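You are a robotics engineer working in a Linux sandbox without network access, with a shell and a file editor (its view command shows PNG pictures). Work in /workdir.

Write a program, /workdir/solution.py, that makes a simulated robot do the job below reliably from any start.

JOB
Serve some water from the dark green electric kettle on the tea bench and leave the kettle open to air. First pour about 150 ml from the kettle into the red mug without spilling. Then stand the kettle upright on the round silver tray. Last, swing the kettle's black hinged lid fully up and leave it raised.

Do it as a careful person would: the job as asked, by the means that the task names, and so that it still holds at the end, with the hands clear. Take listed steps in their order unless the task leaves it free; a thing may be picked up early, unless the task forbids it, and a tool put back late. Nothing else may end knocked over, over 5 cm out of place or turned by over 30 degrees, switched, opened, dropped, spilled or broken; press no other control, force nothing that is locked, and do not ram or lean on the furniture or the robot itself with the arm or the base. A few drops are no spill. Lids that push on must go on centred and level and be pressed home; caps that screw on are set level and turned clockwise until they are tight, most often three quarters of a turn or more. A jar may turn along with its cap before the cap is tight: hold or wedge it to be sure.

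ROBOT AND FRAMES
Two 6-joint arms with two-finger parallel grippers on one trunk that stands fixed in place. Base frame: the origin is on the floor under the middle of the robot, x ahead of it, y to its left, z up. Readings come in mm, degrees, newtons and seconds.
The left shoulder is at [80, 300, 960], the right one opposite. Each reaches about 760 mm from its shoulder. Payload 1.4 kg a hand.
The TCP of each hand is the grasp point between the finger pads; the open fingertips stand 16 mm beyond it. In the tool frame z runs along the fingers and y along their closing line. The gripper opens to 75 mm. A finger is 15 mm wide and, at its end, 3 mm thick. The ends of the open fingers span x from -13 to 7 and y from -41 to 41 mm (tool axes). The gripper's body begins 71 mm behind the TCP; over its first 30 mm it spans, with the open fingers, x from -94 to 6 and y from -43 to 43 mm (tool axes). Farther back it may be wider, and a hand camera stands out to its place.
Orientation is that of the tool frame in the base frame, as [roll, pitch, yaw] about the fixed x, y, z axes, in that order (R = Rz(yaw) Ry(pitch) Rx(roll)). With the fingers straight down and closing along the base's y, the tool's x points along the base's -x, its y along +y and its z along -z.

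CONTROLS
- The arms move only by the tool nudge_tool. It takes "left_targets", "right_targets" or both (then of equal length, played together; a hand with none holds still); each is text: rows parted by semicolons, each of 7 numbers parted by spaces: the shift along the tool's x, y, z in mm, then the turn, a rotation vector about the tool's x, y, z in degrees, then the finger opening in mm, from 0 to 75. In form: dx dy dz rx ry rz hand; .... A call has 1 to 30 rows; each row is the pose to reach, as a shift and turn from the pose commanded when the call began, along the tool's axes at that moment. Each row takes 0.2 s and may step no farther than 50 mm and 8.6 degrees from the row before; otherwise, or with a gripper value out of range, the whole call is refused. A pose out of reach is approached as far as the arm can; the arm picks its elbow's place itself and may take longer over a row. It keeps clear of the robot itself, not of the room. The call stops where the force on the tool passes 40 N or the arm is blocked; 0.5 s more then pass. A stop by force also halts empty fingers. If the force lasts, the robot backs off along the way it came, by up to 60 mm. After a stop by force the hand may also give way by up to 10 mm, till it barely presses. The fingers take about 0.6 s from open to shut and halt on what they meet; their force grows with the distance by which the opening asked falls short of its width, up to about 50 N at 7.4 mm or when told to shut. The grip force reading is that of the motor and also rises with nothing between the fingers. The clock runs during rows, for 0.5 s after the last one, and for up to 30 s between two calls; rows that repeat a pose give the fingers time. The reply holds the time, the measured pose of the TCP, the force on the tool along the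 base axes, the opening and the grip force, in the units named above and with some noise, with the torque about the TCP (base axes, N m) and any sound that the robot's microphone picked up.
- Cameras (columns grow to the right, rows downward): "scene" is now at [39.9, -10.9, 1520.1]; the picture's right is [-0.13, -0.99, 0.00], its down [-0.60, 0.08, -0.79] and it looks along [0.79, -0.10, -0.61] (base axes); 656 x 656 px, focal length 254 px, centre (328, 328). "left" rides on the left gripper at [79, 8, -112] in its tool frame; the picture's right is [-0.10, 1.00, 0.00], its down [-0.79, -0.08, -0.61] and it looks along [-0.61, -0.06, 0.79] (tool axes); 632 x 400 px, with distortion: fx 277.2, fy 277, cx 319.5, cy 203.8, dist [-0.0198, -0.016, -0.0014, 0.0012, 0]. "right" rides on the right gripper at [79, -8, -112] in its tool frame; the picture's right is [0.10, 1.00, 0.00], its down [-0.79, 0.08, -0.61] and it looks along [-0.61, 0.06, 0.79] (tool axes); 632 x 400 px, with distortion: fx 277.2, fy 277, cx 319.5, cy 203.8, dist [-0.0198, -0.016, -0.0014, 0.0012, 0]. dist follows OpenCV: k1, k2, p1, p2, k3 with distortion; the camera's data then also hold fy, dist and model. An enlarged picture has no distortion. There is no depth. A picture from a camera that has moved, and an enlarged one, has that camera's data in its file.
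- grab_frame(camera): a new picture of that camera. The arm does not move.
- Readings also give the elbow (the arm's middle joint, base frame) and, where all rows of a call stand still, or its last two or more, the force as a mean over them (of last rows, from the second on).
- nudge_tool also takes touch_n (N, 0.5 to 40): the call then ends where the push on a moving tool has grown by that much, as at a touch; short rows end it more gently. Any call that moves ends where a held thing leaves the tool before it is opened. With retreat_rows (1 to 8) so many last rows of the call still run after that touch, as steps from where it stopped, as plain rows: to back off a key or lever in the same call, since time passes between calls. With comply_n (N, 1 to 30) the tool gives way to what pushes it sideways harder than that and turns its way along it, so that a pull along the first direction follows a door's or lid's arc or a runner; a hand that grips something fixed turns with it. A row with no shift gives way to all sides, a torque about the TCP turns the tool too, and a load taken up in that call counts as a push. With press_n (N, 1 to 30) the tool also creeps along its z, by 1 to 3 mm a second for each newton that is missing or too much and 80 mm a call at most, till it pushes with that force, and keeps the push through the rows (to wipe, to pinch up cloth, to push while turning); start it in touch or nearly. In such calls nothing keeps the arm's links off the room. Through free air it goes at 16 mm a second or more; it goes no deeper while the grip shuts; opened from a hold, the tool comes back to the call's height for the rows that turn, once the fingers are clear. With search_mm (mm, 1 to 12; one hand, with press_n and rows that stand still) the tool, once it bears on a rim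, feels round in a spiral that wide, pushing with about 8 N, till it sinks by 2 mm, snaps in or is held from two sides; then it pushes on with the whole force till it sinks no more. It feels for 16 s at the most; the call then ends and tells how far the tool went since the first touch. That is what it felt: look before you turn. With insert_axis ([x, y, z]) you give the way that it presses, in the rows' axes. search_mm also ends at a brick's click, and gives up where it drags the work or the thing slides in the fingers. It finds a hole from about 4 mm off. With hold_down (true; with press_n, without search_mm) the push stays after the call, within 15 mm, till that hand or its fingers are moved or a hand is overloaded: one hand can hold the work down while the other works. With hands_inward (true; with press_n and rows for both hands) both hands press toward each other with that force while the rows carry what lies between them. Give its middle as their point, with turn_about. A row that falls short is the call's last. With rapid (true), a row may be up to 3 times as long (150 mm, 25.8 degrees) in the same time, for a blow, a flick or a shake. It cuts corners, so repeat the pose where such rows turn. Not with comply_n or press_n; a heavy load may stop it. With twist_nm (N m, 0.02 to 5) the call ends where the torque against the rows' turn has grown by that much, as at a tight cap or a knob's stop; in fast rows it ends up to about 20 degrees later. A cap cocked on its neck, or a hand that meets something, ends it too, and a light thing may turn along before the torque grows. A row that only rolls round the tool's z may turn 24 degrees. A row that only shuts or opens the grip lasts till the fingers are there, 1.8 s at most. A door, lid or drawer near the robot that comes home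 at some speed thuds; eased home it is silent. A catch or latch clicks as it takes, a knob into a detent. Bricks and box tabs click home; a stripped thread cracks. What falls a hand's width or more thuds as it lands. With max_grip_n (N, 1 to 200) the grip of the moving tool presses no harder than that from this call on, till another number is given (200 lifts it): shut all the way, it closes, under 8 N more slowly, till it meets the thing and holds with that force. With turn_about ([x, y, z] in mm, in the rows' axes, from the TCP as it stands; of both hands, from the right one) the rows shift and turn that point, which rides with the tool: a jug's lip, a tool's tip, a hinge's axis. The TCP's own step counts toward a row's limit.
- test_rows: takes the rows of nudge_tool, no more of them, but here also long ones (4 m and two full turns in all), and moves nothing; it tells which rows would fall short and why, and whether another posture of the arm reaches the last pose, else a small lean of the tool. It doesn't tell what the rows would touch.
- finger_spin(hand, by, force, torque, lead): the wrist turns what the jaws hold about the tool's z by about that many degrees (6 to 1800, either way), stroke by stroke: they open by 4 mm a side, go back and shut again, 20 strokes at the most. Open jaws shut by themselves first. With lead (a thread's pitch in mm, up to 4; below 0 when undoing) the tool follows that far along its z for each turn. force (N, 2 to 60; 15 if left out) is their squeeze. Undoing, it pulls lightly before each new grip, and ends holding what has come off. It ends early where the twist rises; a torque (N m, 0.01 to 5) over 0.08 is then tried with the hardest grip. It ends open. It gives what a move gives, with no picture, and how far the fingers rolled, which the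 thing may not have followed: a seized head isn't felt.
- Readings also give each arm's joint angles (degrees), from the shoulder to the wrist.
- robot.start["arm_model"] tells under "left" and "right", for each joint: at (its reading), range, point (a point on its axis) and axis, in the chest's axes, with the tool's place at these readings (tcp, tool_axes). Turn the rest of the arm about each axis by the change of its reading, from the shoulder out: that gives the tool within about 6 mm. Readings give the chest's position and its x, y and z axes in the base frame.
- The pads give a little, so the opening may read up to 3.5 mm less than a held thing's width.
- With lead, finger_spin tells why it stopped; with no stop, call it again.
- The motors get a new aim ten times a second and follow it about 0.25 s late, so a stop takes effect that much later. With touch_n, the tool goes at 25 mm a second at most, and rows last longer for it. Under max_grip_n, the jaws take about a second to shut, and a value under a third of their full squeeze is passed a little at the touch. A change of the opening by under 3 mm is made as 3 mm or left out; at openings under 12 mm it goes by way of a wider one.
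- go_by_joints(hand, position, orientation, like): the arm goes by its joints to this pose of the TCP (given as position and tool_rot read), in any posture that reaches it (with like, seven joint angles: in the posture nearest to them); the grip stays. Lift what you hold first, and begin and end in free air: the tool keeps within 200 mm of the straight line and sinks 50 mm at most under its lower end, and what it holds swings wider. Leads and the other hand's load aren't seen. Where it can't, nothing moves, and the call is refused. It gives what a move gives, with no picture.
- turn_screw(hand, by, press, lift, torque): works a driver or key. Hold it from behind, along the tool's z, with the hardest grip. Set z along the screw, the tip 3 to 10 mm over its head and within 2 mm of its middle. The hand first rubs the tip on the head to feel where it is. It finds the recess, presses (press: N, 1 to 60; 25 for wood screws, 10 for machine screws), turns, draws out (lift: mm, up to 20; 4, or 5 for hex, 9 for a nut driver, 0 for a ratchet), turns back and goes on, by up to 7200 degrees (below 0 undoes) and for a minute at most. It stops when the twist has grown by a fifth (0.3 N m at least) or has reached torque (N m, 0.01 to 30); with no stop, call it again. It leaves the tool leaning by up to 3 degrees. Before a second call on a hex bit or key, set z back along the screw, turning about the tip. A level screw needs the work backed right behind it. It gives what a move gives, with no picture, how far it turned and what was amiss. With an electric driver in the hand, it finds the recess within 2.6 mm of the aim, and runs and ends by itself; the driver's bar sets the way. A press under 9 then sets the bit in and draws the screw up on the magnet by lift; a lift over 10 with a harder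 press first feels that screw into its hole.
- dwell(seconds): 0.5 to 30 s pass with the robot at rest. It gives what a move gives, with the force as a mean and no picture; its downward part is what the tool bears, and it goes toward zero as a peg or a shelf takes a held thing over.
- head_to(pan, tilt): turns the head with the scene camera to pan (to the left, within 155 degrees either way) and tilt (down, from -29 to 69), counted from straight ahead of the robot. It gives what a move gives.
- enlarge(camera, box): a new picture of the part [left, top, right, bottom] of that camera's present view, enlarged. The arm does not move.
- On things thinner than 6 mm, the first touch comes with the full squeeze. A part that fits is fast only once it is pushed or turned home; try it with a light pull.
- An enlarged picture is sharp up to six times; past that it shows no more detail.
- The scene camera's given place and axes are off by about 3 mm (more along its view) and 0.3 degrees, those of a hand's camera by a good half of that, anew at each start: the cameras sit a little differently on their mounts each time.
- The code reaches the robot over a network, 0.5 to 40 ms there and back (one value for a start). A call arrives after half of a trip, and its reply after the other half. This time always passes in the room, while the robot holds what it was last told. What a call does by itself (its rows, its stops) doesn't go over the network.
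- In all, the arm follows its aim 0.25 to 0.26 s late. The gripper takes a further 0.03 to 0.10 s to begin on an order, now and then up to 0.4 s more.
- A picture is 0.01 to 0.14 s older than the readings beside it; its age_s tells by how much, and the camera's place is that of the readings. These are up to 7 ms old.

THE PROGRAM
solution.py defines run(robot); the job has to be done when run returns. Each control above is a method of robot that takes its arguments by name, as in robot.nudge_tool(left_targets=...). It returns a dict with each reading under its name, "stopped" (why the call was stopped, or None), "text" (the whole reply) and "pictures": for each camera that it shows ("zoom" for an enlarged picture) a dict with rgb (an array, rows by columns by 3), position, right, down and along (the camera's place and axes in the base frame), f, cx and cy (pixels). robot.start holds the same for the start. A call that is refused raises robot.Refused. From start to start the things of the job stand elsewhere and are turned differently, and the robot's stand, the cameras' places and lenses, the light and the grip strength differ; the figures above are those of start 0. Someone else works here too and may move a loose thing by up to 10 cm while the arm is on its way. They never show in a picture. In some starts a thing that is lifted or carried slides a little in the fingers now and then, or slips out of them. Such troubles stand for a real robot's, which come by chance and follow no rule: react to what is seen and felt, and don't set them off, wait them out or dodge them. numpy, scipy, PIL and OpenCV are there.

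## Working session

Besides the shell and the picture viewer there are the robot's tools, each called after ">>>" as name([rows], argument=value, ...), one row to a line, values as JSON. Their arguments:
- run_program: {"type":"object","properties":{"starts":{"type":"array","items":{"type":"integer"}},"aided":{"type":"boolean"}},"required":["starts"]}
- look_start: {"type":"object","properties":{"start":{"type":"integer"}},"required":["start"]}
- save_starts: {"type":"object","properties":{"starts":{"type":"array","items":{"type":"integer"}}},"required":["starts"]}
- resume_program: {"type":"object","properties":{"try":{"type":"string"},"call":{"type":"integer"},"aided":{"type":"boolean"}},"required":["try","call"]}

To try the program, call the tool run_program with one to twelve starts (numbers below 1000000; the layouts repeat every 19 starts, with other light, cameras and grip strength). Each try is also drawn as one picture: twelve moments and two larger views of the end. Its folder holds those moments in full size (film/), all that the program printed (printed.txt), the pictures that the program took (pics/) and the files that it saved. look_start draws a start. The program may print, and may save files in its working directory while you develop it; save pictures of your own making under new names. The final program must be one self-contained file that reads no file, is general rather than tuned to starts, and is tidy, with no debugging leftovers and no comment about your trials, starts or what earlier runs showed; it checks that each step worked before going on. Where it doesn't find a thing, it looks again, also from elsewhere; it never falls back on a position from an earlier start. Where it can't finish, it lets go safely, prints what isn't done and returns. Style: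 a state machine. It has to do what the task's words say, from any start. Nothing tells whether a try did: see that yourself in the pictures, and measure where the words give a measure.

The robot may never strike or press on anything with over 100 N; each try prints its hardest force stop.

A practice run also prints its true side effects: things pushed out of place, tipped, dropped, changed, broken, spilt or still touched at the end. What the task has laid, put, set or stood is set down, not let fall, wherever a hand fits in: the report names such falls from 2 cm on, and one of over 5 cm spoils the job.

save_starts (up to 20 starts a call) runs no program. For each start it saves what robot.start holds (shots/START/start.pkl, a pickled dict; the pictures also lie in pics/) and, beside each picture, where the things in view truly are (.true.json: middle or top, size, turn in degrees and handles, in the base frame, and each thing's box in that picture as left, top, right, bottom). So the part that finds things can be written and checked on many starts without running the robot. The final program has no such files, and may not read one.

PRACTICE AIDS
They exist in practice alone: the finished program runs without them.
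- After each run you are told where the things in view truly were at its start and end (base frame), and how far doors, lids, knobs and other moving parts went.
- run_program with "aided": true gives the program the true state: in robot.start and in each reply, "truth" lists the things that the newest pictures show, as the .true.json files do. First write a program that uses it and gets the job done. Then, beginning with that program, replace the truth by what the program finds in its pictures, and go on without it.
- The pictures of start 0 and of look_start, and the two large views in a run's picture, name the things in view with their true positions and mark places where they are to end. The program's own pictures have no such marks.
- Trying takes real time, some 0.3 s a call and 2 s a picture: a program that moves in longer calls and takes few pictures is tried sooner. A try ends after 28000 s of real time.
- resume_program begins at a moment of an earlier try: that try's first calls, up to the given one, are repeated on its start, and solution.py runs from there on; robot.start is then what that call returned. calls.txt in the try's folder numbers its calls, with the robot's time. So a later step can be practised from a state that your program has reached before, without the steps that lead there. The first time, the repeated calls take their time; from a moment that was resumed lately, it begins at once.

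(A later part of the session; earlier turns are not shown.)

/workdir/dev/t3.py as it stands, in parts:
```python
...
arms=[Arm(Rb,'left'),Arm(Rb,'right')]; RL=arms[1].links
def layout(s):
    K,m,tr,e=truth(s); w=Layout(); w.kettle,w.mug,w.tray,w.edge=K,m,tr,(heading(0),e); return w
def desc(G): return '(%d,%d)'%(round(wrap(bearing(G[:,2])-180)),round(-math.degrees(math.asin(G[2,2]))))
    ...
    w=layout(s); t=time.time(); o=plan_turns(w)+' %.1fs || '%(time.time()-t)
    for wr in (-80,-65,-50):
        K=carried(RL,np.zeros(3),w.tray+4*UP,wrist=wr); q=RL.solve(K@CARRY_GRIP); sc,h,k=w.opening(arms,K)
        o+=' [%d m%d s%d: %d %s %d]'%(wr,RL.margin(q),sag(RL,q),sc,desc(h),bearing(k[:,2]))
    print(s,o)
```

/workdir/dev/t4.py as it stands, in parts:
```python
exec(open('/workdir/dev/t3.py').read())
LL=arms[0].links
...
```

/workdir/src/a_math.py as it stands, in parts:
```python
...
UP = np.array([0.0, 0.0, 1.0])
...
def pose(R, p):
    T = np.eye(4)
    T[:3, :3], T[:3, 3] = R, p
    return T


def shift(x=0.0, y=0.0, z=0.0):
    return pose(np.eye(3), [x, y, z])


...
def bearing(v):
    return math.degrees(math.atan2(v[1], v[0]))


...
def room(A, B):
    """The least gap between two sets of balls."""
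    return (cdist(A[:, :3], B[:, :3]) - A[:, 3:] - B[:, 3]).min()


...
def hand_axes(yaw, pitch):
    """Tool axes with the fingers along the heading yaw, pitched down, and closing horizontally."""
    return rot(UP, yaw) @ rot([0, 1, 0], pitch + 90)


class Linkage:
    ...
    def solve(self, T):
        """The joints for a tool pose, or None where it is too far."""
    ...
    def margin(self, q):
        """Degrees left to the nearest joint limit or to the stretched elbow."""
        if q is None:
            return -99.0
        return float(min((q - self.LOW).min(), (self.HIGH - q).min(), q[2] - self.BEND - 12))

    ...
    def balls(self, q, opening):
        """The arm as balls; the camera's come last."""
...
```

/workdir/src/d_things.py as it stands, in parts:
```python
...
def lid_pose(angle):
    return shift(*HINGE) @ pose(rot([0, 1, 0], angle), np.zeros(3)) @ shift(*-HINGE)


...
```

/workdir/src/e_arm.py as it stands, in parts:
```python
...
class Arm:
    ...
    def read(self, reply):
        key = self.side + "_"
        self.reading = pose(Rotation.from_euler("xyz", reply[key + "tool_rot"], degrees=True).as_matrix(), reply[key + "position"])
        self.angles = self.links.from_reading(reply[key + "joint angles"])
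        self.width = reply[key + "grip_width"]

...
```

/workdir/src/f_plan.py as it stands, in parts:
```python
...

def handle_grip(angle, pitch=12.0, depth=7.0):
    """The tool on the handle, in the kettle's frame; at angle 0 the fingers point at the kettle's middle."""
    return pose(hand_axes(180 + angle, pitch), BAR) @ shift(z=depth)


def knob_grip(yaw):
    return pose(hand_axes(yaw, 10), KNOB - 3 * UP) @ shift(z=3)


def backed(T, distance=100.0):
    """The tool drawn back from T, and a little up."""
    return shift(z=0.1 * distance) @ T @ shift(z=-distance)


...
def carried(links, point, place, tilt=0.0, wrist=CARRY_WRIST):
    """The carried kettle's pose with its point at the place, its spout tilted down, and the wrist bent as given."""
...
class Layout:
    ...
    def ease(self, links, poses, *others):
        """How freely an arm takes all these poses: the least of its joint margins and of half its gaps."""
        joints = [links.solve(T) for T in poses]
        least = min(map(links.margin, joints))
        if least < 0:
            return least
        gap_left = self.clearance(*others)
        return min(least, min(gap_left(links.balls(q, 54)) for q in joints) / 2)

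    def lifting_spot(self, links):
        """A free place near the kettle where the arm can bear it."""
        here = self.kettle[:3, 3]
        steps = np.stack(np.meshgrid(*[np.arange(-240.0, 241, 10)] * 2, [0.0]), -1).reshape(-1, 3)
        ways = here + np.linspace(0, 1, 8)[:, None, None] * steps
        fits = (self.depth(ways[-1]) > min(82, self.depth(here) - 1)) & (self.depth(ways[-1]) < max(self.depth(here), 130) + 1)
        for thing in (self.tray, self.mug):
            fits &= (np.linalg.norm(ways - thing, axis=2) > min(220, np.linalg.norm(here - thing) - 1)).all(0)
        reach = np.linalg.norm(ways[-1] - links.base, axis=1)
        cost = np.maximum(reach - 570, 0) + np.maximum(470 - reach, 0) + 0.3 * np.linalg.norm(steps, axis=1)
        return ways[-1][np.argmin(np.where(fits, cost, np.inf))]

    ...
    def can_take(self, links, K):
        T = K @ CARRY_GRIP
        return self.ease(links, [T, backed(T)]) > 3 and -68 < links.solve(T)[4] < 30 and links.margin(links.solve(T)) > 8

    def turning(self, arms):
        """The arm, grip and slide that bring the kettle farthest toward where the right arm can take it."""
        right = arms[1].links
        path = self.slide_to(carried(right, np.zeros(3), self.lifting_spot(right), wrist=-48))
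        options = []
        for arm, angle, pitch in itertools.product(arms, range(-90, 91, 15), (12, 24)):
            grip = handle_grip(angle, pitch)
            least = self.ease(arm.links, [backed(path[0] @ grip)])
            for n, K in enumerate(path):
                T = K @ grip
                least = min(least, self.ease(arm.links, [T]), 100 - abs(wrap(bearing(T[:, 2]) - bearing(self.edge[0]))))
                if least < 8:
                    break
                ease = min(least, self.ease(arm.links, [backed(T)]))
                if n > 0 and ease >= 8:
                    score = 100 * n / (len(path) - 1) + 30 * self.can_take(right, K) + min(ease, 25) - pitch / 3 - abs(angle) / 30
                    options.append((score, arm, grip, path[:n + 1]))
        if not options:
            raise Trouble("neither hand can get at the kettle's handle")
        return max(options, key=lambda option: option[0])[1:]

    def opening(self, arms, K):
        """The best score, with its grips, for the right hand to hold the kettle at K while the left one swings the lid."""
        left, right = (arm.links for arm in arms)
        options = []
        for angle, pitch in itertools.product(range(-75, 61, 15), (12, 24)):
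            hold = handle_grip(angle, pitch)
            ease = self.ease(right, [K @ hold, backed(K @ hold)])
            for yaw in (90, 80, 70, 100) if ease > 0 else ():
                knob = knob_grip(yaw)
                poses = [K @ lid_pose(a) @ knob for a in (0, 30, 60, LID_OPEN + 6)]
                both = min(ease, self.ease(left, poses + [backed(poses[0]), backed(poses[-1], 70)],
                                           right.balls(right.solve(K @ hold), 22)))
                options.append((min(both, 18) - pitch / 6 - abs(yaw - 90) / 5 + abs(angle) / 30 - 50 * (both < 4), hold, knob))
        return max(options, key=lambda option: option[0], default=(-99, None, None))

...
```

```bash
cd /workdir; python3 - <<'E'
s=open('src/f_plan.py').read()
s=s.replace('''def handle_grip(angle, pitch=12.0, depth=7.0):''','''def handle_grip(angle, pitch, depth=7.0, lower=0.0):''').replace('pitch), BAR) @','pitch), BAR - lower * UP) @')
s=s.replace('''def knob_grip(yaw):
    return pose(hand_axes(yaw, 10), KNOB - 3 * UP) @ shift(z=3)
''','''def knob_grip(pitch):
    """The tool on the lid's knob, with the fingers along the hinge."""
    return pose(hand_axes(90, pitch), KNOB - 3 * UP) @ shift(z=0.5 * pitch - 1)
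''')
s=s.replace('distance=100.0','distance=85.0')
s=s.replace('''the least of its joint margins and of half its gaps''','''the least of its joint margins and of its gaps, a degree for 1.5 mm''').replace('for q in joints) / 2)','for q in joints) / 1.5)')
s=s.replace('''> 3 and -68 < links.solve(T)[4] < 30 and links.margin(links.solve(T)) > 8''','''> 4 and -74 < links.solve(T)[4] < 30 and links.margin(links.solve(T)) > 8''')
s=s.replace('wrist=-48','wrist=-56').replace('least < 8','least < 6').replace('ease >= 8','ease >= 6').replace('100 - abs(wrap','105 - abs(wrap').replace('min(220, np','min(230, np')
a=s.index('        for angle, pitch in itertools.product(range(-75, 61'); b=s.index('        return max(options, key=lambda option: option[0], default')
s=s[:a]+'''        for angle, pitch in itertools.product(range(-60, 46, 15), (8, 0, -5)):
            hold, knob = handle_grip(angle, 12, 10, 24), knob_grip(pitch)
            ease = self.ease(right, [K @ hold, backed(K @ hold)])
            if ease > 0:
                poses = [K @ lid_pose(a) @ knob for a in (0, 30, 60, LID_OPEN + 6)]
                ease = min(ease, self.ease(left, poses + [backed(poses[0]), backed(poses[-1])],
                                           right.balls(right.solve(K @ hold), 22)))
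                options.append((min(ease, 16) + pitch / 4 + abs(angle) / 30 - 50 * (ease < 3), hold, knob))
'''+s[b:]
open('src/f_plan.py','w').write(s)
s=open('dev/t3.py').read()
s=s.replace("(-80,-65,-50)","(-84,-76)").replace("desc(h),bearing(k[:,2])","desc(h),-math.degrees(math.asin(k[2,2]))")
open('dev/t3.py','w').write(s)
E
python3 dev/t3.py a
python3 - <<'E'
exec(open('/workdir/dev/t3.py').read())
LL=arms[0].links; w=layout(1); K=carried(RL,np.zeros(3),w.tray+4*UP)
for pitch in (8,0):
    qs=[LL.solve(K@lid_pose(a)@knob_grip(pitch)) for a in (0,30,60,88)]
    print(' '.join('%d:%s'%(a,[int(room(LL.balls(x,25),RL.balls(RL.solve(K@handle_grip(a,12,10,24)),22))) for x in qs]) for a in (-75,-60,-45,-30,-15,0,15)))
E
```

```text
0  r(0,24)->[533.  84.] -101 | take wr -55 spot [533.  84.] sag 81 ease 8 0.2s ||  [-84 m3 s62: 15 (15,12) 7] [-76 m11 s71: 14 (0,12) -4]
1  | take wr -46 spot [440. 158.] sag 79 ease 8 0.0s ||  [-84 m4 s68: 16 (15,12) 0] [-76 m12 s78: 15 (15,12) 7]
2  | take wr -47 spot [537. 126.] sag 86 ease 8 0.0s ||  [-84 m3 s68: 16 (15,12) 0] [-76 m12 s78: 15 (15,12) 7]
3  l(-60,24)->[534. 216.] -93 | take wr -55 spot [534. 216.] sag 96 ease 7 0.1s ||  [-84 m3 s79: 16 (30,12) 7] [-76 m12 s89: 16 (15,12) 0]
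4  l(45,24)->[478. 147.] 154 r(30,12)->[447. 139.] -118 r(-15,12)->[437. 139.] -90 | take wr -56 spot [437. 139.] sag 77 ease 7 0.3s ||  [-84 m4 s68: 16 (15,12) 0] [-76 m12 s78: 15 (15,12) 7]
5  l(-75,24)->[435. 135.] -90 | take wr -56 spot [435. 135.] sag 76 ease 7 0.1s ||  [-84 m3 s60: 14 (0,12) -4] [-76 m11 s70: 14 (0,12) -4]
6  | take wr -54 spot [390. 208.] sag 81 ease 7 0.0s ||  [-84 m4 s65: 14 (0,12) -4] [-76 m11 s75: 13 (0,12) 0]
7  l(-60,24)->[534. 145.] -97 | take wr -56 spot [534. 145.] sag 88 ease 7 0.1s ||  [-84 m4 s81: 14 (0,12) -4] [-76 m12 s91: 11 (-15,12) -4]
8  r(45,12)->[451. 188.] -142 l(-90,12)->[441. 128.] -91 | take wr -55 spot [441. 128.] sag 76 ease 8 0.2s ||  [-84 m3 s59: 11 (0,12) 0] [-76 m12 s69: 8 (-15,12) 0]
9  l(45,24)->[441. 218.] 154 r(45,12)->[441. 218.] -130 l(-90,12)->[441. 218.] -87 | take wr -55 spot [441. 218.] sag 87 ease 7 0.2s ||  [-84 m4 s59: 14 (0,12) -4] [-76 m11 s69: 14 (0,12) -4]
10  l(-75,24)->[491. 102.] -97 | take wr -55 spot [491. 102.] sag 79 ease 7 0.2s ||  [-84 m3 s71: 16 (15,12) 0] [-76 m11 s81: 14 (0,12) -4]
11  | take wr -42 spot [460. 108.] sag 76 ease 8 0.0s ||  [-84 m3 s65: 16 (15,12) 0] [-76 m11 s75: 14 (15,12) 7]
12  l(-60,24)->[540.  79.] -106 | take wr -61 spot [540.  79.] sag 82 ease 7 0.1s ||  [-84 m4 s71: 13 (15,12) -4] [-76 m12 s81: 14 (15,12) -4]
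13  | take wr -46 spot [440. 118.] sag 75 ease 7 0.0s ||  [-84 m3 s54: 11 (-15,12) -4] [-76 m11 s64: 11 (-15,12) -4]
14  | take wr -67 spot [385. 166.] sag 75 ease 7 0.0s ||  [-84 m4 s55: 13 (0,12) 0] [-76 m11 s65: 11 (-15,12) -4]
15  r(0,24)->[442. 144.] -91 | take wr -55 spot [442. 144.] sag 78 ease 7 0.1s ||  [-84 m4 s68: 11 (-15,12) -4] [-76 m12 s78: 8 (-15,12) 0]
16  | take wr -46 spot [440. 158.] sag 79 ease 8 0.0s ||  [-84 m4 s68: 16 (15,12) 0] [-76 m12 s78: 14 (0,12) -4]
17  r(30,12)->[412. 185.] -128 r(-30,12)->[402. 155.] -87 | take wr -56 spot [402. 155.] sag 76 ease 7 0.2s ||  [-84 m4 s63: 12 (0,12) 0] [-76 m11 s72: 9 (-15,12) -4]
18  l(-30,24)->[545. 217.] -121 r(-45,12)->[535. 217.] -93 | take wr -55 spot [535. 217.] sag 97 ease 7 0.2s ||  [-84 m3 s76: 16 (15,12) 0] [-76 m12 s86: 14 (15,12) 7]
-75:[57, 41, 18, -22] -60:[70, 53, 29, -16] -45:[83, 65, 39, 2] -30:[91, 75, 50, 12] -15:[97, 83, 59, 17] 0:[102, 88, 67, 23] 15:[107, 93, 71, 30]
-75:[53, 40, 21, -16] -60:[67, 53, 33, -6] -45:[80, 66, 44, 8] -30:[88, 77, 56, 17] -15:[94, 83, 66, 24] 0:[100, 89, 72, 31] 15:[105, 94, 77, 39]
```

```bash
cd /workdir; ls; ls src dev; wc -l src/*.py; cat src/a_math.py
```

```text
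dev
geo.py
mont.py
pics
runs
shots
solution.py
src
start0
dev:
ana.py
base.py
bundle.py
bundle2.py
bundle3.py
e1.py
e10.py
e11.py
e12.py
e13.py
e2.py
e3.py
e4.py
e5.py
e6.py
e7.py
e8.py
e8lib.py
e9.py
e9b.py
embed.py
exp_lib.py
hold1.py
lay.py
old_arm.py
old_math.py
ov0.py
ov1.py
plan1.py
plan2.py
t1.py
t2.py
t3.py
t4.py
vlib.py

src:
a_math.py
c_vision.py
d_things.py
e_arm.py
f_plan.py
x_truth.py
  190 src/a_math.py
  149 src/c_vision.py
  139 src/d_things.py
  196 src/e_arm.py
  157 src/f_plan.py
   58 src/x_truth.py
  889 total
import itertools
import math

import cv2
import numpy as np
from scipy.optimize import least_squares
from scipy.spatial.distance import cdist
from scipy.spatial.transform import Rotation

# ---------------------------------------------------------------- geometry (mm, degrees, newtons)

UP = np.array([0.0, 0.0, 1.0])
NOTHING = np.zeros((0, 4))


def rot(axis, degrees):
    x, y, z = np.asarray(axis, float) / np.linalg.norm(axis)
    cross = np.array([[0, -z, y], [z, 0, -x], [-y, x, 0]])
    angle = math.radians(degrees)
    return np.eye(3) + math.sin(angle) * cross + (1 - math.cos(angle)) * cross @ cross


def rotvec(R):
    return np.degrees(Rotation.from_matrix(R).as_rotvec())


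def pose(R, p):
    T = np.eye(4)
    T[:3, :3], T[:3, 3] = R, p
    return T


def shift(x=0.0, y=0.0, z=0.0):
    return pose(np.eye(3), [x, y, z])


def inv(T):
    return pose(T[:3, :3].T, -T[:3, :3].T @ T[:3, 3])


def apply(T, points):
    return np.asarray(points, float) @ T[:3, :3].T + T[:3, 3]


def heading(degrees):
    return np.array([math.cos(math.radians(degrees)), math.sin(math.radians(degrees)), 0.0])


def bearing(v):
    return math.degrees(math.atan2(v[1], v[0]))


def wrap(degrees):
    return (degrees + 180.0) % 360.0 - 180.0


def standing(p, yaw):
    return pose(rot(UP, yaw), p)


def lean(T):
    return math.degrees(math.acos(min(1.0, max(-1.0, T[2, 2]))))


def blend(A, B, s):
    turn = Rotation.from_matrix(A[:3, :3].T @ B[:3, :3]).as_rotvec()
    return pose(A[:3, :3] @ Rotation.from_rotvec(turn * s).as_matrix(), A[:3, 3] * (1 - s) + B[:3, 3] * s)


def gap(A, B):
    cosine = (np.trace(A[:3, :3].T @ B[:3, :3]) - 1) / 2
    return np.linalg.norm(A[:3, 3] - B[:3, 3]), math.degrees(math.acos(min(1.0, max(-1.0, cosine))))


def between(A, B, step=15.0, turn=4.0):
    """Poses from just after A up to B."""
    far, angle = gap(A, B)
    n = max(1, math.ceil(far / step), math.ceil(angle / turn))
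    return [blend(A, B, (i + 1) / n) for i in range(n)]


def placed(T, balls):
    """Balls, as rows of centre and radius, moved by T."""
    return np.column_stack([apply(T, balls[:, :3]), balls[:, 3]])


def room(A, B):
    """The least gap between two sets of balls."""
    return (cdist(A[:, :3], B[:, :3]) - A[:, 3:] - B[:, 3]).min()


def sight_gaps(eye, points, balls):
    """The gap that each point's line of sight leaves to the nearest ball."""
    sight, centres = points - eye, balls[:, :3] - eye
    s = np.clip(sight @ centres.T / (sight ** 2).sum(1, keepdims=True), 0, 1)
    return (np.linalg.norm(s[..., None] * sight[:, None] - centres, axis=2) - balls[:, 3]).min(1, initial=np.inf)


def hand_axes(yaw, pitch):
    """Tool axes with the fingers along the heading yaw, pitched down, and closing horizontally."""
    return rot(UP, yaw) @ rot([0, 1, 0], pitch + 90)


class Linkage:
    """One arm's kinematics. Joints: bearing, shoulder, elbow, wrist pitch, wrist yaw, roll."""

    ROOT, UPPER, FORE, BEND, LINK, HAND, OFFSET = 20.0, 264.0, 252.3, 13.76, 74.0, 166.3, 44.0
    LOW = np.array([-148.0, -88, 2, -88, -88, -118])
    HIGH = np.array([148.0, 118, 175, 88, 88, 118])
    STIFFNESS = np.array([80.0, 80, 80, 10, 10, 10])      # N m per radian
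    FINGER = np.array([[0.0, 1, 10, 9], [-4, 4, -5, 13], [-9, 8, -23, 18], [-14, 12, -43, 24], [-55, 0, -52, 32]])
    PALM = np.array([[-15.0, 40, -74, 26], [-15, -40, -74, 26], [-18, 0, -82, 38], [-62, 0, -85, 48],
                     [-44, 0, -130, 42], [-44, 0, -172, 42], [-85, 0, -166, 42]])
    CAMERA = np.array([[42.0, 0, -110, 22], [74, 0, -118, 24], [97, 0, -127, 19]])

    def __init__(self, side):
        self.sign = 1.0 if side == "left" else -1.0
        self.base = np.array([60.0, 300.0 * self.sign, 960.0])

    def from_reading(self, a):
        return np.array([-self.sign * a[0], a[1], a[3], a[4], self.sign * (a[5] - 90), -self.sign * a[6]])

    def chain(self, q):
        """A point on each joint's axis, each axis, and the tool's pose."""
        out, left = heading(q[0]), heading(q[0] + 90)

        def along(a):
            return out * math.sin(math.radians(a)) + UP * math.cos(math.radians(a))

        shoulder = self.base + self.ROOT * out
        elbow = shoulder + self.UPPER * along(q[1])
        fore = elbow + self.FORE * along(q[1] + q[2] - self.BEND)
        link, under = along(q[1] + q[2] + q[3]), along(q[1] + q[2] + q[3] + 90)
        wrist = fore + self.LINK * link
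        c, s = math.cos(math.radians(q[4])), math.sin(math.radians(q[4]))
        z, side = c * link + s * left, c * left - s * link
        c, s = math.cos(math.radians(q[5])), math.sin(math.radians(q[5]))
        x, y = c * under + s * side, c * side - s * under
        tool = pose(np.column_stack([x, y, z]), wrist + self.HAND * z + self.OFFSET * x)
        return np.array([self.base, shoulder, elbow, fore, wrist, wrist]), np.array([UP, left, left, left, -under, z]), tool

    def tool(self, q):
        return self.chain(q)[2]

    def solve(self, T):
        """The joints for a tool pose, or None where it is too far."""
        x, z = T[:3, 0], T[:3, 2]
        w = T[:3, 3] - self.HAND * z - self.OFFSET * x - self.base
        out, left = heading(bearing(w)), heading(bearing(w) + 90)
        sine = max(-1.0, min(1.0, z @ left))
        a = math.atan2(z @ out, z[2])
        if a < -math.pi / 2:
            a += 2 * math.pi
        link, under = out * math.sin(a) + UP * math.cos(a), out * math.cos(a) - UP * math.sin(a)
        side = math.sqrt(1 - sine * sine) * left - sine * link
        r, h = w @ out - self.ROOT - self.LINK * math.sin(a), w[2] - self.LINK * math.cos(a)
        c = (r * r + h * h - self.UPPER ** 2 - self.FORE ** 2) / (2 * self.UPPER * self.FORE)
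        if abs(c) > 1:
            return None
        e = math.acos(c)
        shoulder = math.degrees(math.atan2(r, h) - math.atan2(self.FORE * math.sin(e), self.UPPER + self.FORE * c))
        elbow = math.degrees(e) + self.BEND
        return np.array([bearing(w), shoulder, elbow, math.degrees(a) - shoulder - elbow,
                         math.degrees(math.asin(sine)), math.degrees(math.atan2(x @ side, x @ under))])

    def margin(self, q):
        """Degrees left to the nearest joint limit or to the stretched elbow."""
        if q is None:
            return -99.0
        return float(min((q - self.LOW).min(), (self.HIGH - q).min(), q[2] - self.BEND - 12))

    def offset(self, q, force, point, couple=(0, 0, 0)):
        """How far beyond q the soft joints must be aimed for the tool to exert a force at a point of its own, and a couple."""
        origins, axes, tool = self.chain(q)
        torque = ((np.cross(apply(tool, point) - origins, force) / 1000 + couple) * axes).sum(1)
        return np.degrees(torque / self.STIFFNESS)

    def balls(self, q, opening):
        """The arm as balls; the camera's come last."""
        origins, _, tool = self.chain(q)
        finger = self.FINGER + [0, opening / 2, 0, 0]
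        s = np.linspace(0, 1, 6)[:, None]
        links = np.vstack([origins[1] + s[3:] * (origins[2] - origins[1]), origins[2] + s[1:] * (origins[3] - origins[2])])
        return np.vstack([np.column_stack([links, np.full(len(links), 42.0)]),
                          placed(tool, np.vstack([finger, finger * [1, -1, 1, 1], self.PALM, self.CAMERA]))])

    def arc(self, A, B):
        """Poses from A to B that swing about the arm's root and so keep the wrist's attitude."""
        a, b = (standing(self.base, self.solve(T)[0]) for T in (A, B))
        return [blend(a, b, s) @ blend(inv(a) @ A, inv(b) @ B, s) for s in np.linspace(0, 1, len(between(A, B)) + 1)[1:]]
```

```bash
cd /workdir; cat src/c_vision.py src/d_things.py
```

```text
# ---------------------------------------------------------------- fitting outlines to pictures

GREEN, RED, EDGE = range(3)     # what marks an outline: green inside it, red inside it, or any contrast


def unit(v):
    return v / (np.linalg.norm(v, axis=-1, keepdims=True) + 1e-9)


def ring(radius, z, start=0.0, end=360.0):
    a = np.radians(np.linspace(start, end, int(abs(end - start) / 4) + 2))
    return np.column_stack([radius * np.cos(a), radius * np.sin(a), np.full(len(a), float(z))])


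def traced(corners, step=4.0):
    """Evenly spaced points along a chain of corners."""
    corners = np.asarray(corners, float)
    way = np.concatenate([[0.0], np.cumsum(np.linalg.norm(np.diff(corners, axis=0), axis=1))])
    n = max(2, round(way[-1] / step))
    return np.column_stack([np.interp((np.arange(n) + 0.5) * way[-1] / n, way, c) for c in corners.T])


def outline(eye, corners, cue, inside=None, radius=0.0, step=4.0):
    """Rows of point, outward direction across the line of sight, and cue. With no inside, both flanks of a tube."""
    points = traced(corners, step)
    across = unit(np.cross(points - eye, np.gradient(points, axis=0)))
    if inside is None:
        points, across = np.vstack([points, points]), np.vstack([across, -across])
    else:
        across *= np.sign(((points - inside) * across).sum(1, keepdims=True))
    return np.column_stack([points + radius * across, across, np.full(len(points), cue)])


def flanks(eye, profile, cue):
    """The two sides of a turned body with this profile of (radius, z)."""
    r, z = traced(profile).T
    cosine = (r - np.gradient(r, z) * (z - eye[2])) / math.hypot(eye[0], eye[1])
    if np.abs(cosine).max() > 0.97:
        return np.zeros((0, 7))
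    angles = [math.atan2(eye[1], eye[0]) + side * np.arccos(cosine) for side in (1, -1)]
    return np.vstack([outline(eye, np.column_stack([r * np.cos(a), r * np.sin(a), z]), cue, UP * z.mean()) for a in angles])


def rounded(eye, centre, radii):
    """The outline of an ellipsoid."""
    sight = unit((eye - centre) / radii)
    u = unit(np.cross(sight, [0.1, 0.2, 1.0]))
    circle = ring(1, 0)
    return outline(eye, centre + radii * (circle[:, :1] * u + circle[:, 1:2] * np.cross(sight, u)), EDGE, centre, step=2.5)


def unhidden(eye, rows, solid):
    """The rows whose line of sight passes through no part of the solid."""
    points = rows[:, :3] + 1.5 * rows[:, 3:6]
    path = points[:, None] + unit(eye - points)[:, None] * np.r_[4:40:4, 40:220:9][:, None]
    return rows[~solid(path).any(1)]


def spread(shifts, turns, about=(0, 0, 0)):
    """The covariance of a pose that is unsure by these shifts along, and turns about, its own axes through a point."""
    twists = np.eye(6)
    twists[3:, :3] = np.cross(about, np.eye(3)) * math.pi / 180
    twists *= np.r_[np.broadcast_to(shifts, 3), np.broadcast_to(turns, 3)][:, None]
    return twists.T @ twists


class View:
    """A picture, its camera, and the balls (centre and radius) of what may stand in front."""

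    def __init__(self, picture, balls):
        axes = np.column_stack([picture["right"], picture["down"], picture["along"]])
        self.frame = pose(Rotation.from_matrix(axes).as_matrix(), picture["position"])
        self.f, self.centre = picture["f"], np.array([picture["cx"], picture["cy"]])
        self.size = np.array(picture["rgb"].shape[1::-1])
        self.balls = balls
        self.logs = np.log(cv2.GaussianBlur(np.asarray(picture["rgb"], np.float32), (0, 0), 0.8) + 8)
        hue = self.logs[..., 1] - self.logs[..., 0]
        hue -= np.median(np.append(hue[np.abs(hue + 0.08) < 0.2], -0.08))
        self.cues = np.dstack([np.clip((hue - 0.12) / 0.24, 0, 1), np.clip((-hue - 0.12) / 0.6, 0, 1), self.logs.mean(2)])

    def project(self, points):
        local = apply(inv(self.frame), points)
        return self.centre + self.f * local[..., :2] / np.maximum(local[..., 2:], 1.0)

    def on_level(self, pixels, z):
        """Where the pixels' rays meet the height z."""
        pixels = (np.asarray(pixels, float) - self.centre) / self.f
        rays = np.concatenate([pixels, np.ones_like(pixels[..., :1])], -1) @ self.frame[:3, :3].T
        return self.frame[:3, 3] + rays * (z - self.frame[2, 3]) / rays[..., 2:]

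    def sample(self, image, points):
        uv = self.project(points).astype(np.float32)
        return cv2.remap(image, uv[..., 0], uv[..., 1], cv2.INTER_LINEAR, borderMode=cv2.BORDER_REPLICATE)

    def shows(self, points):
        uv = self.project(points)
        return (sight_gaps(self.frame[:3, 3], points, self.balls) > 0) & ((uv > 3) & (uv < self.size - 4)).all(1)

    def edges(self, model, T, offsets):
        """The model's visible outline at the pose T, and how strongly an edge peaks at each offset across it."""
        rows = model(apply(inv(T), self.frame[:3, 3]))
        rows = rows[self.shows(apply(T, rows[:, :3]))]
        if len(rows) == 0:
            return rows, np.zeros((0, len(offsets)))
        points, across = apply(T, rows[:, :3]), rows[:, 3:6] @ T[:3, :3].T
        along = unit(np.cross(across, points - self.frame[:3, 3]))
        lines = points[:, None] + across[:, None] * offsets[:, None]
        half = max(0.7, offsets[1] - offsets[0]) * across[:, None]
        step = sum(self.sample(self.cues, lines + a * along[:, None] - half) - self.sample(self.cues, lines + a * along[:, None] + half)
                   for a in (-1.2, 0, 1.2)) / 3
        contrast = np.abs(step[..., EDGE]) + 0.4 * np.abs(step[..., GREEN]) + 0.4 * np.abs(step[..., RED])
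        cue = rows[:, 6:]
        strength = np.where(cue == GREEN, step[..., GREEN], np.where(cue == RED, step[..., RED], contrast))
        strength = cv2.GaussianBlur(np.maximum(strength, 0), (5, 1), 1.0)
        peak = (strength > np.roll(strength, 1, 1)) & (strength >= np.roll(strength, -1, 1))
        peak[:, [0, -1]] = False
        peaks = peak * strength ** 2 / (strength ** 2 + 0.15 ** 2)
        return rows, peaks / np.maximum(1.0, peaks.sum(1, keepdims=True) / max(1.5, offsets[-1] / 8))


def fit(views, model, guess, unsure, reaches=(25.0, 8.0, 3.0)):
    """The pose near the guess that lays the model's outline on the views' edges, and how many points found one of how many."""
    prior = np.linalg.inv(unsure)
    random = np.random.default_rng(1)
    twist, T, found, rows = np.zeros(6), guess, 0, []
    for reach in reaches:
        offsets = np.linspace(-reach, reach, 65 if reach > 5 else 25)
        rows, peaks = map(np.vstack, zip(*(view.edges(model, T, offsets) for view in views)))
        if len(rows) < 20:
            return guess, 0, len(rows)
        J = np.column_stack([rows[:, 3:6], np.cross(rows[:, :3], rows[:, 3:6]) * math.pi / 180])
        JJ = (J[:, :, None] * J[:, None, :]).reshape(-1, 36)
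        scatter = np.linalg.inv(prior + JJ.mean(0).reshape(6, 6) * (1.5 / reach) ** 2)
        steps = random.multivariate_normal(np.zeros(6), scatter, 80 if reach > 5 else 8, check_valid="ignore")
        steps[0] = 0
        for width in np.maximum(reach / np.array([5.0, 9.0, 16.0]), 0.6):
            kernel = np.exp(-0.5 * ((offsets[:, None] - offsets) / width) ** 2)
            masses, moments = peaks @ kernel, (peaks * offsets) @ kernel
            for _ in range(4):
                at = np.arange(len(rows)), np.clip(np.rint((steps @ J.T + reach) / (offsets[1] - offsets[0])), 0, len(offsets) - 1).astype(int)
                mass = masses[at]
                trust = 0.5 / width ** 2 / (mass + 0.2)
                normal = ((trust * mass) @ JJ).reshape(-1, 6, 6) + prior
                steps = np.linalg.solve(normal, ((trust * moments[at]) @ J - prior @ twist)[..., None])[..., 0]
        best = np.argmax(np.log(mass + 0.2).sum(1) - ((twist + steps) @ prior * (twist + steps)).sum(1))
        twist, found = twist + steps[best], int((mass[best] > 0.15).sum())
        T = T @ pose(Rotation.from_rotvec(steps[best, 3:], degrees=True).as_matrix(), steps[best, :3])
    return T, found, len(rows)

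# ---------------------------------------------------------------- the things

BENCH = 920.0       # height of the bench top

# The kettle's frame stands on the middle of its foot, with x toward the handle.
BODY = np.array([[77.5, 16.5], [69.2, 105], [60, 194]])
HANDLE = np.array([[x, 0, z] for x, z in [(64, 178), (100, 178), (111, 175), (119.5, 166.5), (123, 155), (125.7, 70),
                                          (123, 59), (115, 51), (104, 48), (78, 48)]])
BAR = np.array([123.5, 0, 126])
SPOUT = np.array([-81.5, 0, 196])
LIP = [r * heading(a) + 197 * UP for r, a in [(60.5, 140), (63.3, 156), (73.5, 168), (80, 174), (81.5, 180),
                                              (80, 186), (73.5, 192), (63.3, 204), (60.5, 220)]]
GAUGE = np.array([r * heading(a) + z * UP for r, a, z in [(76, -113, 32.5), (65, -113, 144.5), (65, -93, 144.5),
                                                          (76, -93, 32.5), (76, -113, 32.5)]])
SWITCH = np.array([[100, -10, 28], [123, -10, 28], [123, 10, 28], [100, 10, 28]]) @ rot(UP, -59).T
LID = np.vstack([ring(56.8, 200.5, -135.5, 135.5), [56.8 * heading(-135.5) + 200.5 * UP]])
KNOB, KNOB_RADII = np.array([-14.0, 0, 223]), np.array([12.5, 12.5, 7])
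HINGE, LID_OPEN = np.array([59.3, 0, 199]), 82.0
KETTLE_BALLS = np.array([[0, 0, 45, 86], [0, 0, 110, 76], [0, 0, 170, 68], [-14, 0, 218, 18], [-68, 0, 186, 20],
                         [112, 0, 56, 24], [124, 0, 95, 22], [124, 0, 132, 22], [108, 0, 170, 24], [57, -96, 26, 20.0]])

MUG_RADIUS, MUG_BORE, MUG_HEIGHT, MUG_DEPTH = 39.4, 35.6, 97.5, 92.0
TRAY_RADIUS, TRAY_FLOOR, TRAY_HEIGHT = 115.5, 68.5, 19.0


def lid_pose(angle):
    return shift(*HINGE) @ pose(rot([0, 1, 0], angle), np.zeros(3)) @ shift(*-HINGE)


def in_body(points):
    z = points[..., 2]
    top = np.where(points[..., 0] > -42, 199, 192)
    return (np.hypot(points[..., 0], points[..., 1]) < np.interp(z, BODY[:, 1], BODY[:, 0]) - 1.5) & (z > 0) & (z < top)


def in_kettle(points, lid):
    x, y, z = np.moveaxis(points, -1, 0)
    across, up = x - 102 + 0.03 * (z - 113), np.abs(z - 113) - 43
    handle = np.hypot(np.hypot(np.maximum(across, 0), np.maximum(up, 0)) + np.minimum(np.maximum(across, up), 0) - 22, y) < 11
    local = apply(inv(lid_pose(lid)), points)
    cover = (np.hypot(local[..., 0], local[..., 1]) < 58) & (local[..., 0] > -42) & (np.abs(local[..., 2] - 199) < 4.5)
    return in_body(points) | (handle & (x > 60)) | cover | ((((local - KNOB) / KNOB_RADII) ** 2).sum(-1) < 1)


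def green_parts(eye):
    return np.vstack([flanks(eye, BODY, GREEN), outline(eye, ring(*BODY[0]), GREEN, 1e4 * UP),
                      outline(eye, ring(*BODY[2], -135, 135), GREEN, -1e4 * UP)])


def lid_parts(eye, lid):
    T = lid_pose(lid)
    eye = apply(inv(T), eye)
    rows = np.vstack([outline(eye, LID, EDGE, 200 * UP, 3), rounded(eye, KNOB, KNOB_RADII)])
    return np.column_stack([apply(T, rows[:, :3]), rows[:, 3:6] @ T[:3, :3].T, rows[:, 6]])


def body_model(eye):
    return unhidden(eye, green_parts(eye), in_body)


def kettle_model(eye, lid=0.0):
    rows = np.vstack([green_parts(eye), lid_parts(eye, lid), outline(eye, HANDLE, EDGE, radius=11),
                      outline(eye, GAUGE, EDGE, GAUGE[:4].mean(0)), outline(eye, SWITCH, EDGE, SWITCH.mean(0), 2),
                      outline(eye, LIP, EDGE, 197 * UP, step=3)])
    return unhidden(eye, rows, lambda points: in_kettle(points, lid))


def mug_model(eye):
    near, top = bearing(eye), MUG_HEIGHT * UP
    bore = outline(eye, ring(MUG_BORE, MUG_HEIGHT), RED, top, step=2.5) * [1, 1, 1, -1, -1, -1, 1]
    return np.vstack([bore, flanks(eye, [[38.2, 8], [38.8, MUG_HEIGHT]], RED),
                      outline(eye, ring(MUG_RADIUS, MUG_HEIGHT, near + 95, near + 265), RED, top, step=2.5),
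                      outline(eye, ring(38.2, 4, near - 80, near + 80), RED, top)])


def tray_model(eye):
    return np.vstack([outline(eye, ring(TRAY_RADIUS, TRAY_HEIGHT), EDGE, TRAY_HEIGHT * UP),
                      outline(eye, ring(TRAY_FLOOR, 4), EDGE, 4 * UP, step=8)])


def agreement(view, model, T):
    """How much of the model's visible outline lies on edges, from 0 to 1."""
    offsets = np.linspace(-4, 4, 17)
    rows, peaks = view.edges(model, T, offsets)
    return (peaks @ np.exp(-0.5 * (offsets / 1.5) ** 2)).sum() / max(len(rows), 30)


def patches(view, cue, height, least, most):
    """The places at this height of the picture's green or red patches that cover so many square mm and lie within reach."""
    count, _, stats, middles = cv2.connectedComponentsWithStats((view.cues[..., cue] > 0.6).astype(np.uint8))
    found = []
    for i in range(1, count):
        place = view.on_level(middles[i], height)
        depth = apply(inv(view.frame), place)[2]
        area = stats[i, cv2.CC_STAT_AREA] * (depth / view.f) ** 2
        if depth > 0 and least < area < most and 200 < place[0] < 850 and abs(place[1]) < 650:
            found.append((area, place))
    return [place for _, place in sorted(found, key=lambda item: -item[0])]


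def from_above(view, z):
    """The picture's log brightness as a map at the height z, 2 mm a cell, and the cells' places."""
    places = np.stack(np.meshgrid(np.arange(150.0, 900, 2), np.arange(-640.0, 640, 2), [z], indexing="ij"), -1)[:, :, 0]
    return view.sample(view.cues, places)[..., EDGE], places


def round_places(view):
    """The likeliest places of a bright disc of the tray's size."""
    light, places = from_above(view, BENCH + TRAY_HEIGHT)
    light = cv2.GaussianBlur(light, (0, 0), 1.2)
    pad = int(TRAY_RADIUS / 2) + 6
    light = np.pad(light, pad, mode="edge")
    score = np.zeros(places.shape[:2], np.float32)
    for direction in ring(1, 0)[::2, :2]:
        inner, outer = (np.roll(light, -np.rint(direction * r / 2).astype(int), (0, 1))[pad:-pad, pad:-pad]
                        for r in (TRAY_RADIUS - 5, TRAY_RADIUS + 6))
        score += np.clip(inner - outer, -0.3, 0.3)
    found = []
    for _ in range(3):
        i, j = np.unravel_index(score.argmax(), score.shape)
        found.append(places[i, j])
        score[max(i - 20, 0):i + 20, max(j - 20, 0):j + 20] = -np.inf
    return found


def front_edge(view, things):
    """The bench's front edge, the first long straight line in front of the things: its inward normal and its offset."""
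    best, sides = None, np.arange(-450.0, 450, 6)
    for angle in np.arange(-16, 16.1, 0.5):
        normal, along = heading(angle), heading(angle + 90)
        offsets = np.arange(min(p @ normal for p in things) - 30, 150, -2)
        if len(offsets) < 10:
            continue
        light = view.sample(view.cues, offsets[:, None, None] * normal + sides[:, None] * along + BENCH * UP)[..., EDGE]
        steps = np.abs(np.median(light[2:] - light[:-2], axis=1))
        if best is None or (steps ** 2).sum() > best[0]:
            best = (steps ** 2).sum(), normal, offsets[1 + np.argmax(steps > min(0.12, 0.5 * steps.max()))]
    return best and best[1:]
```

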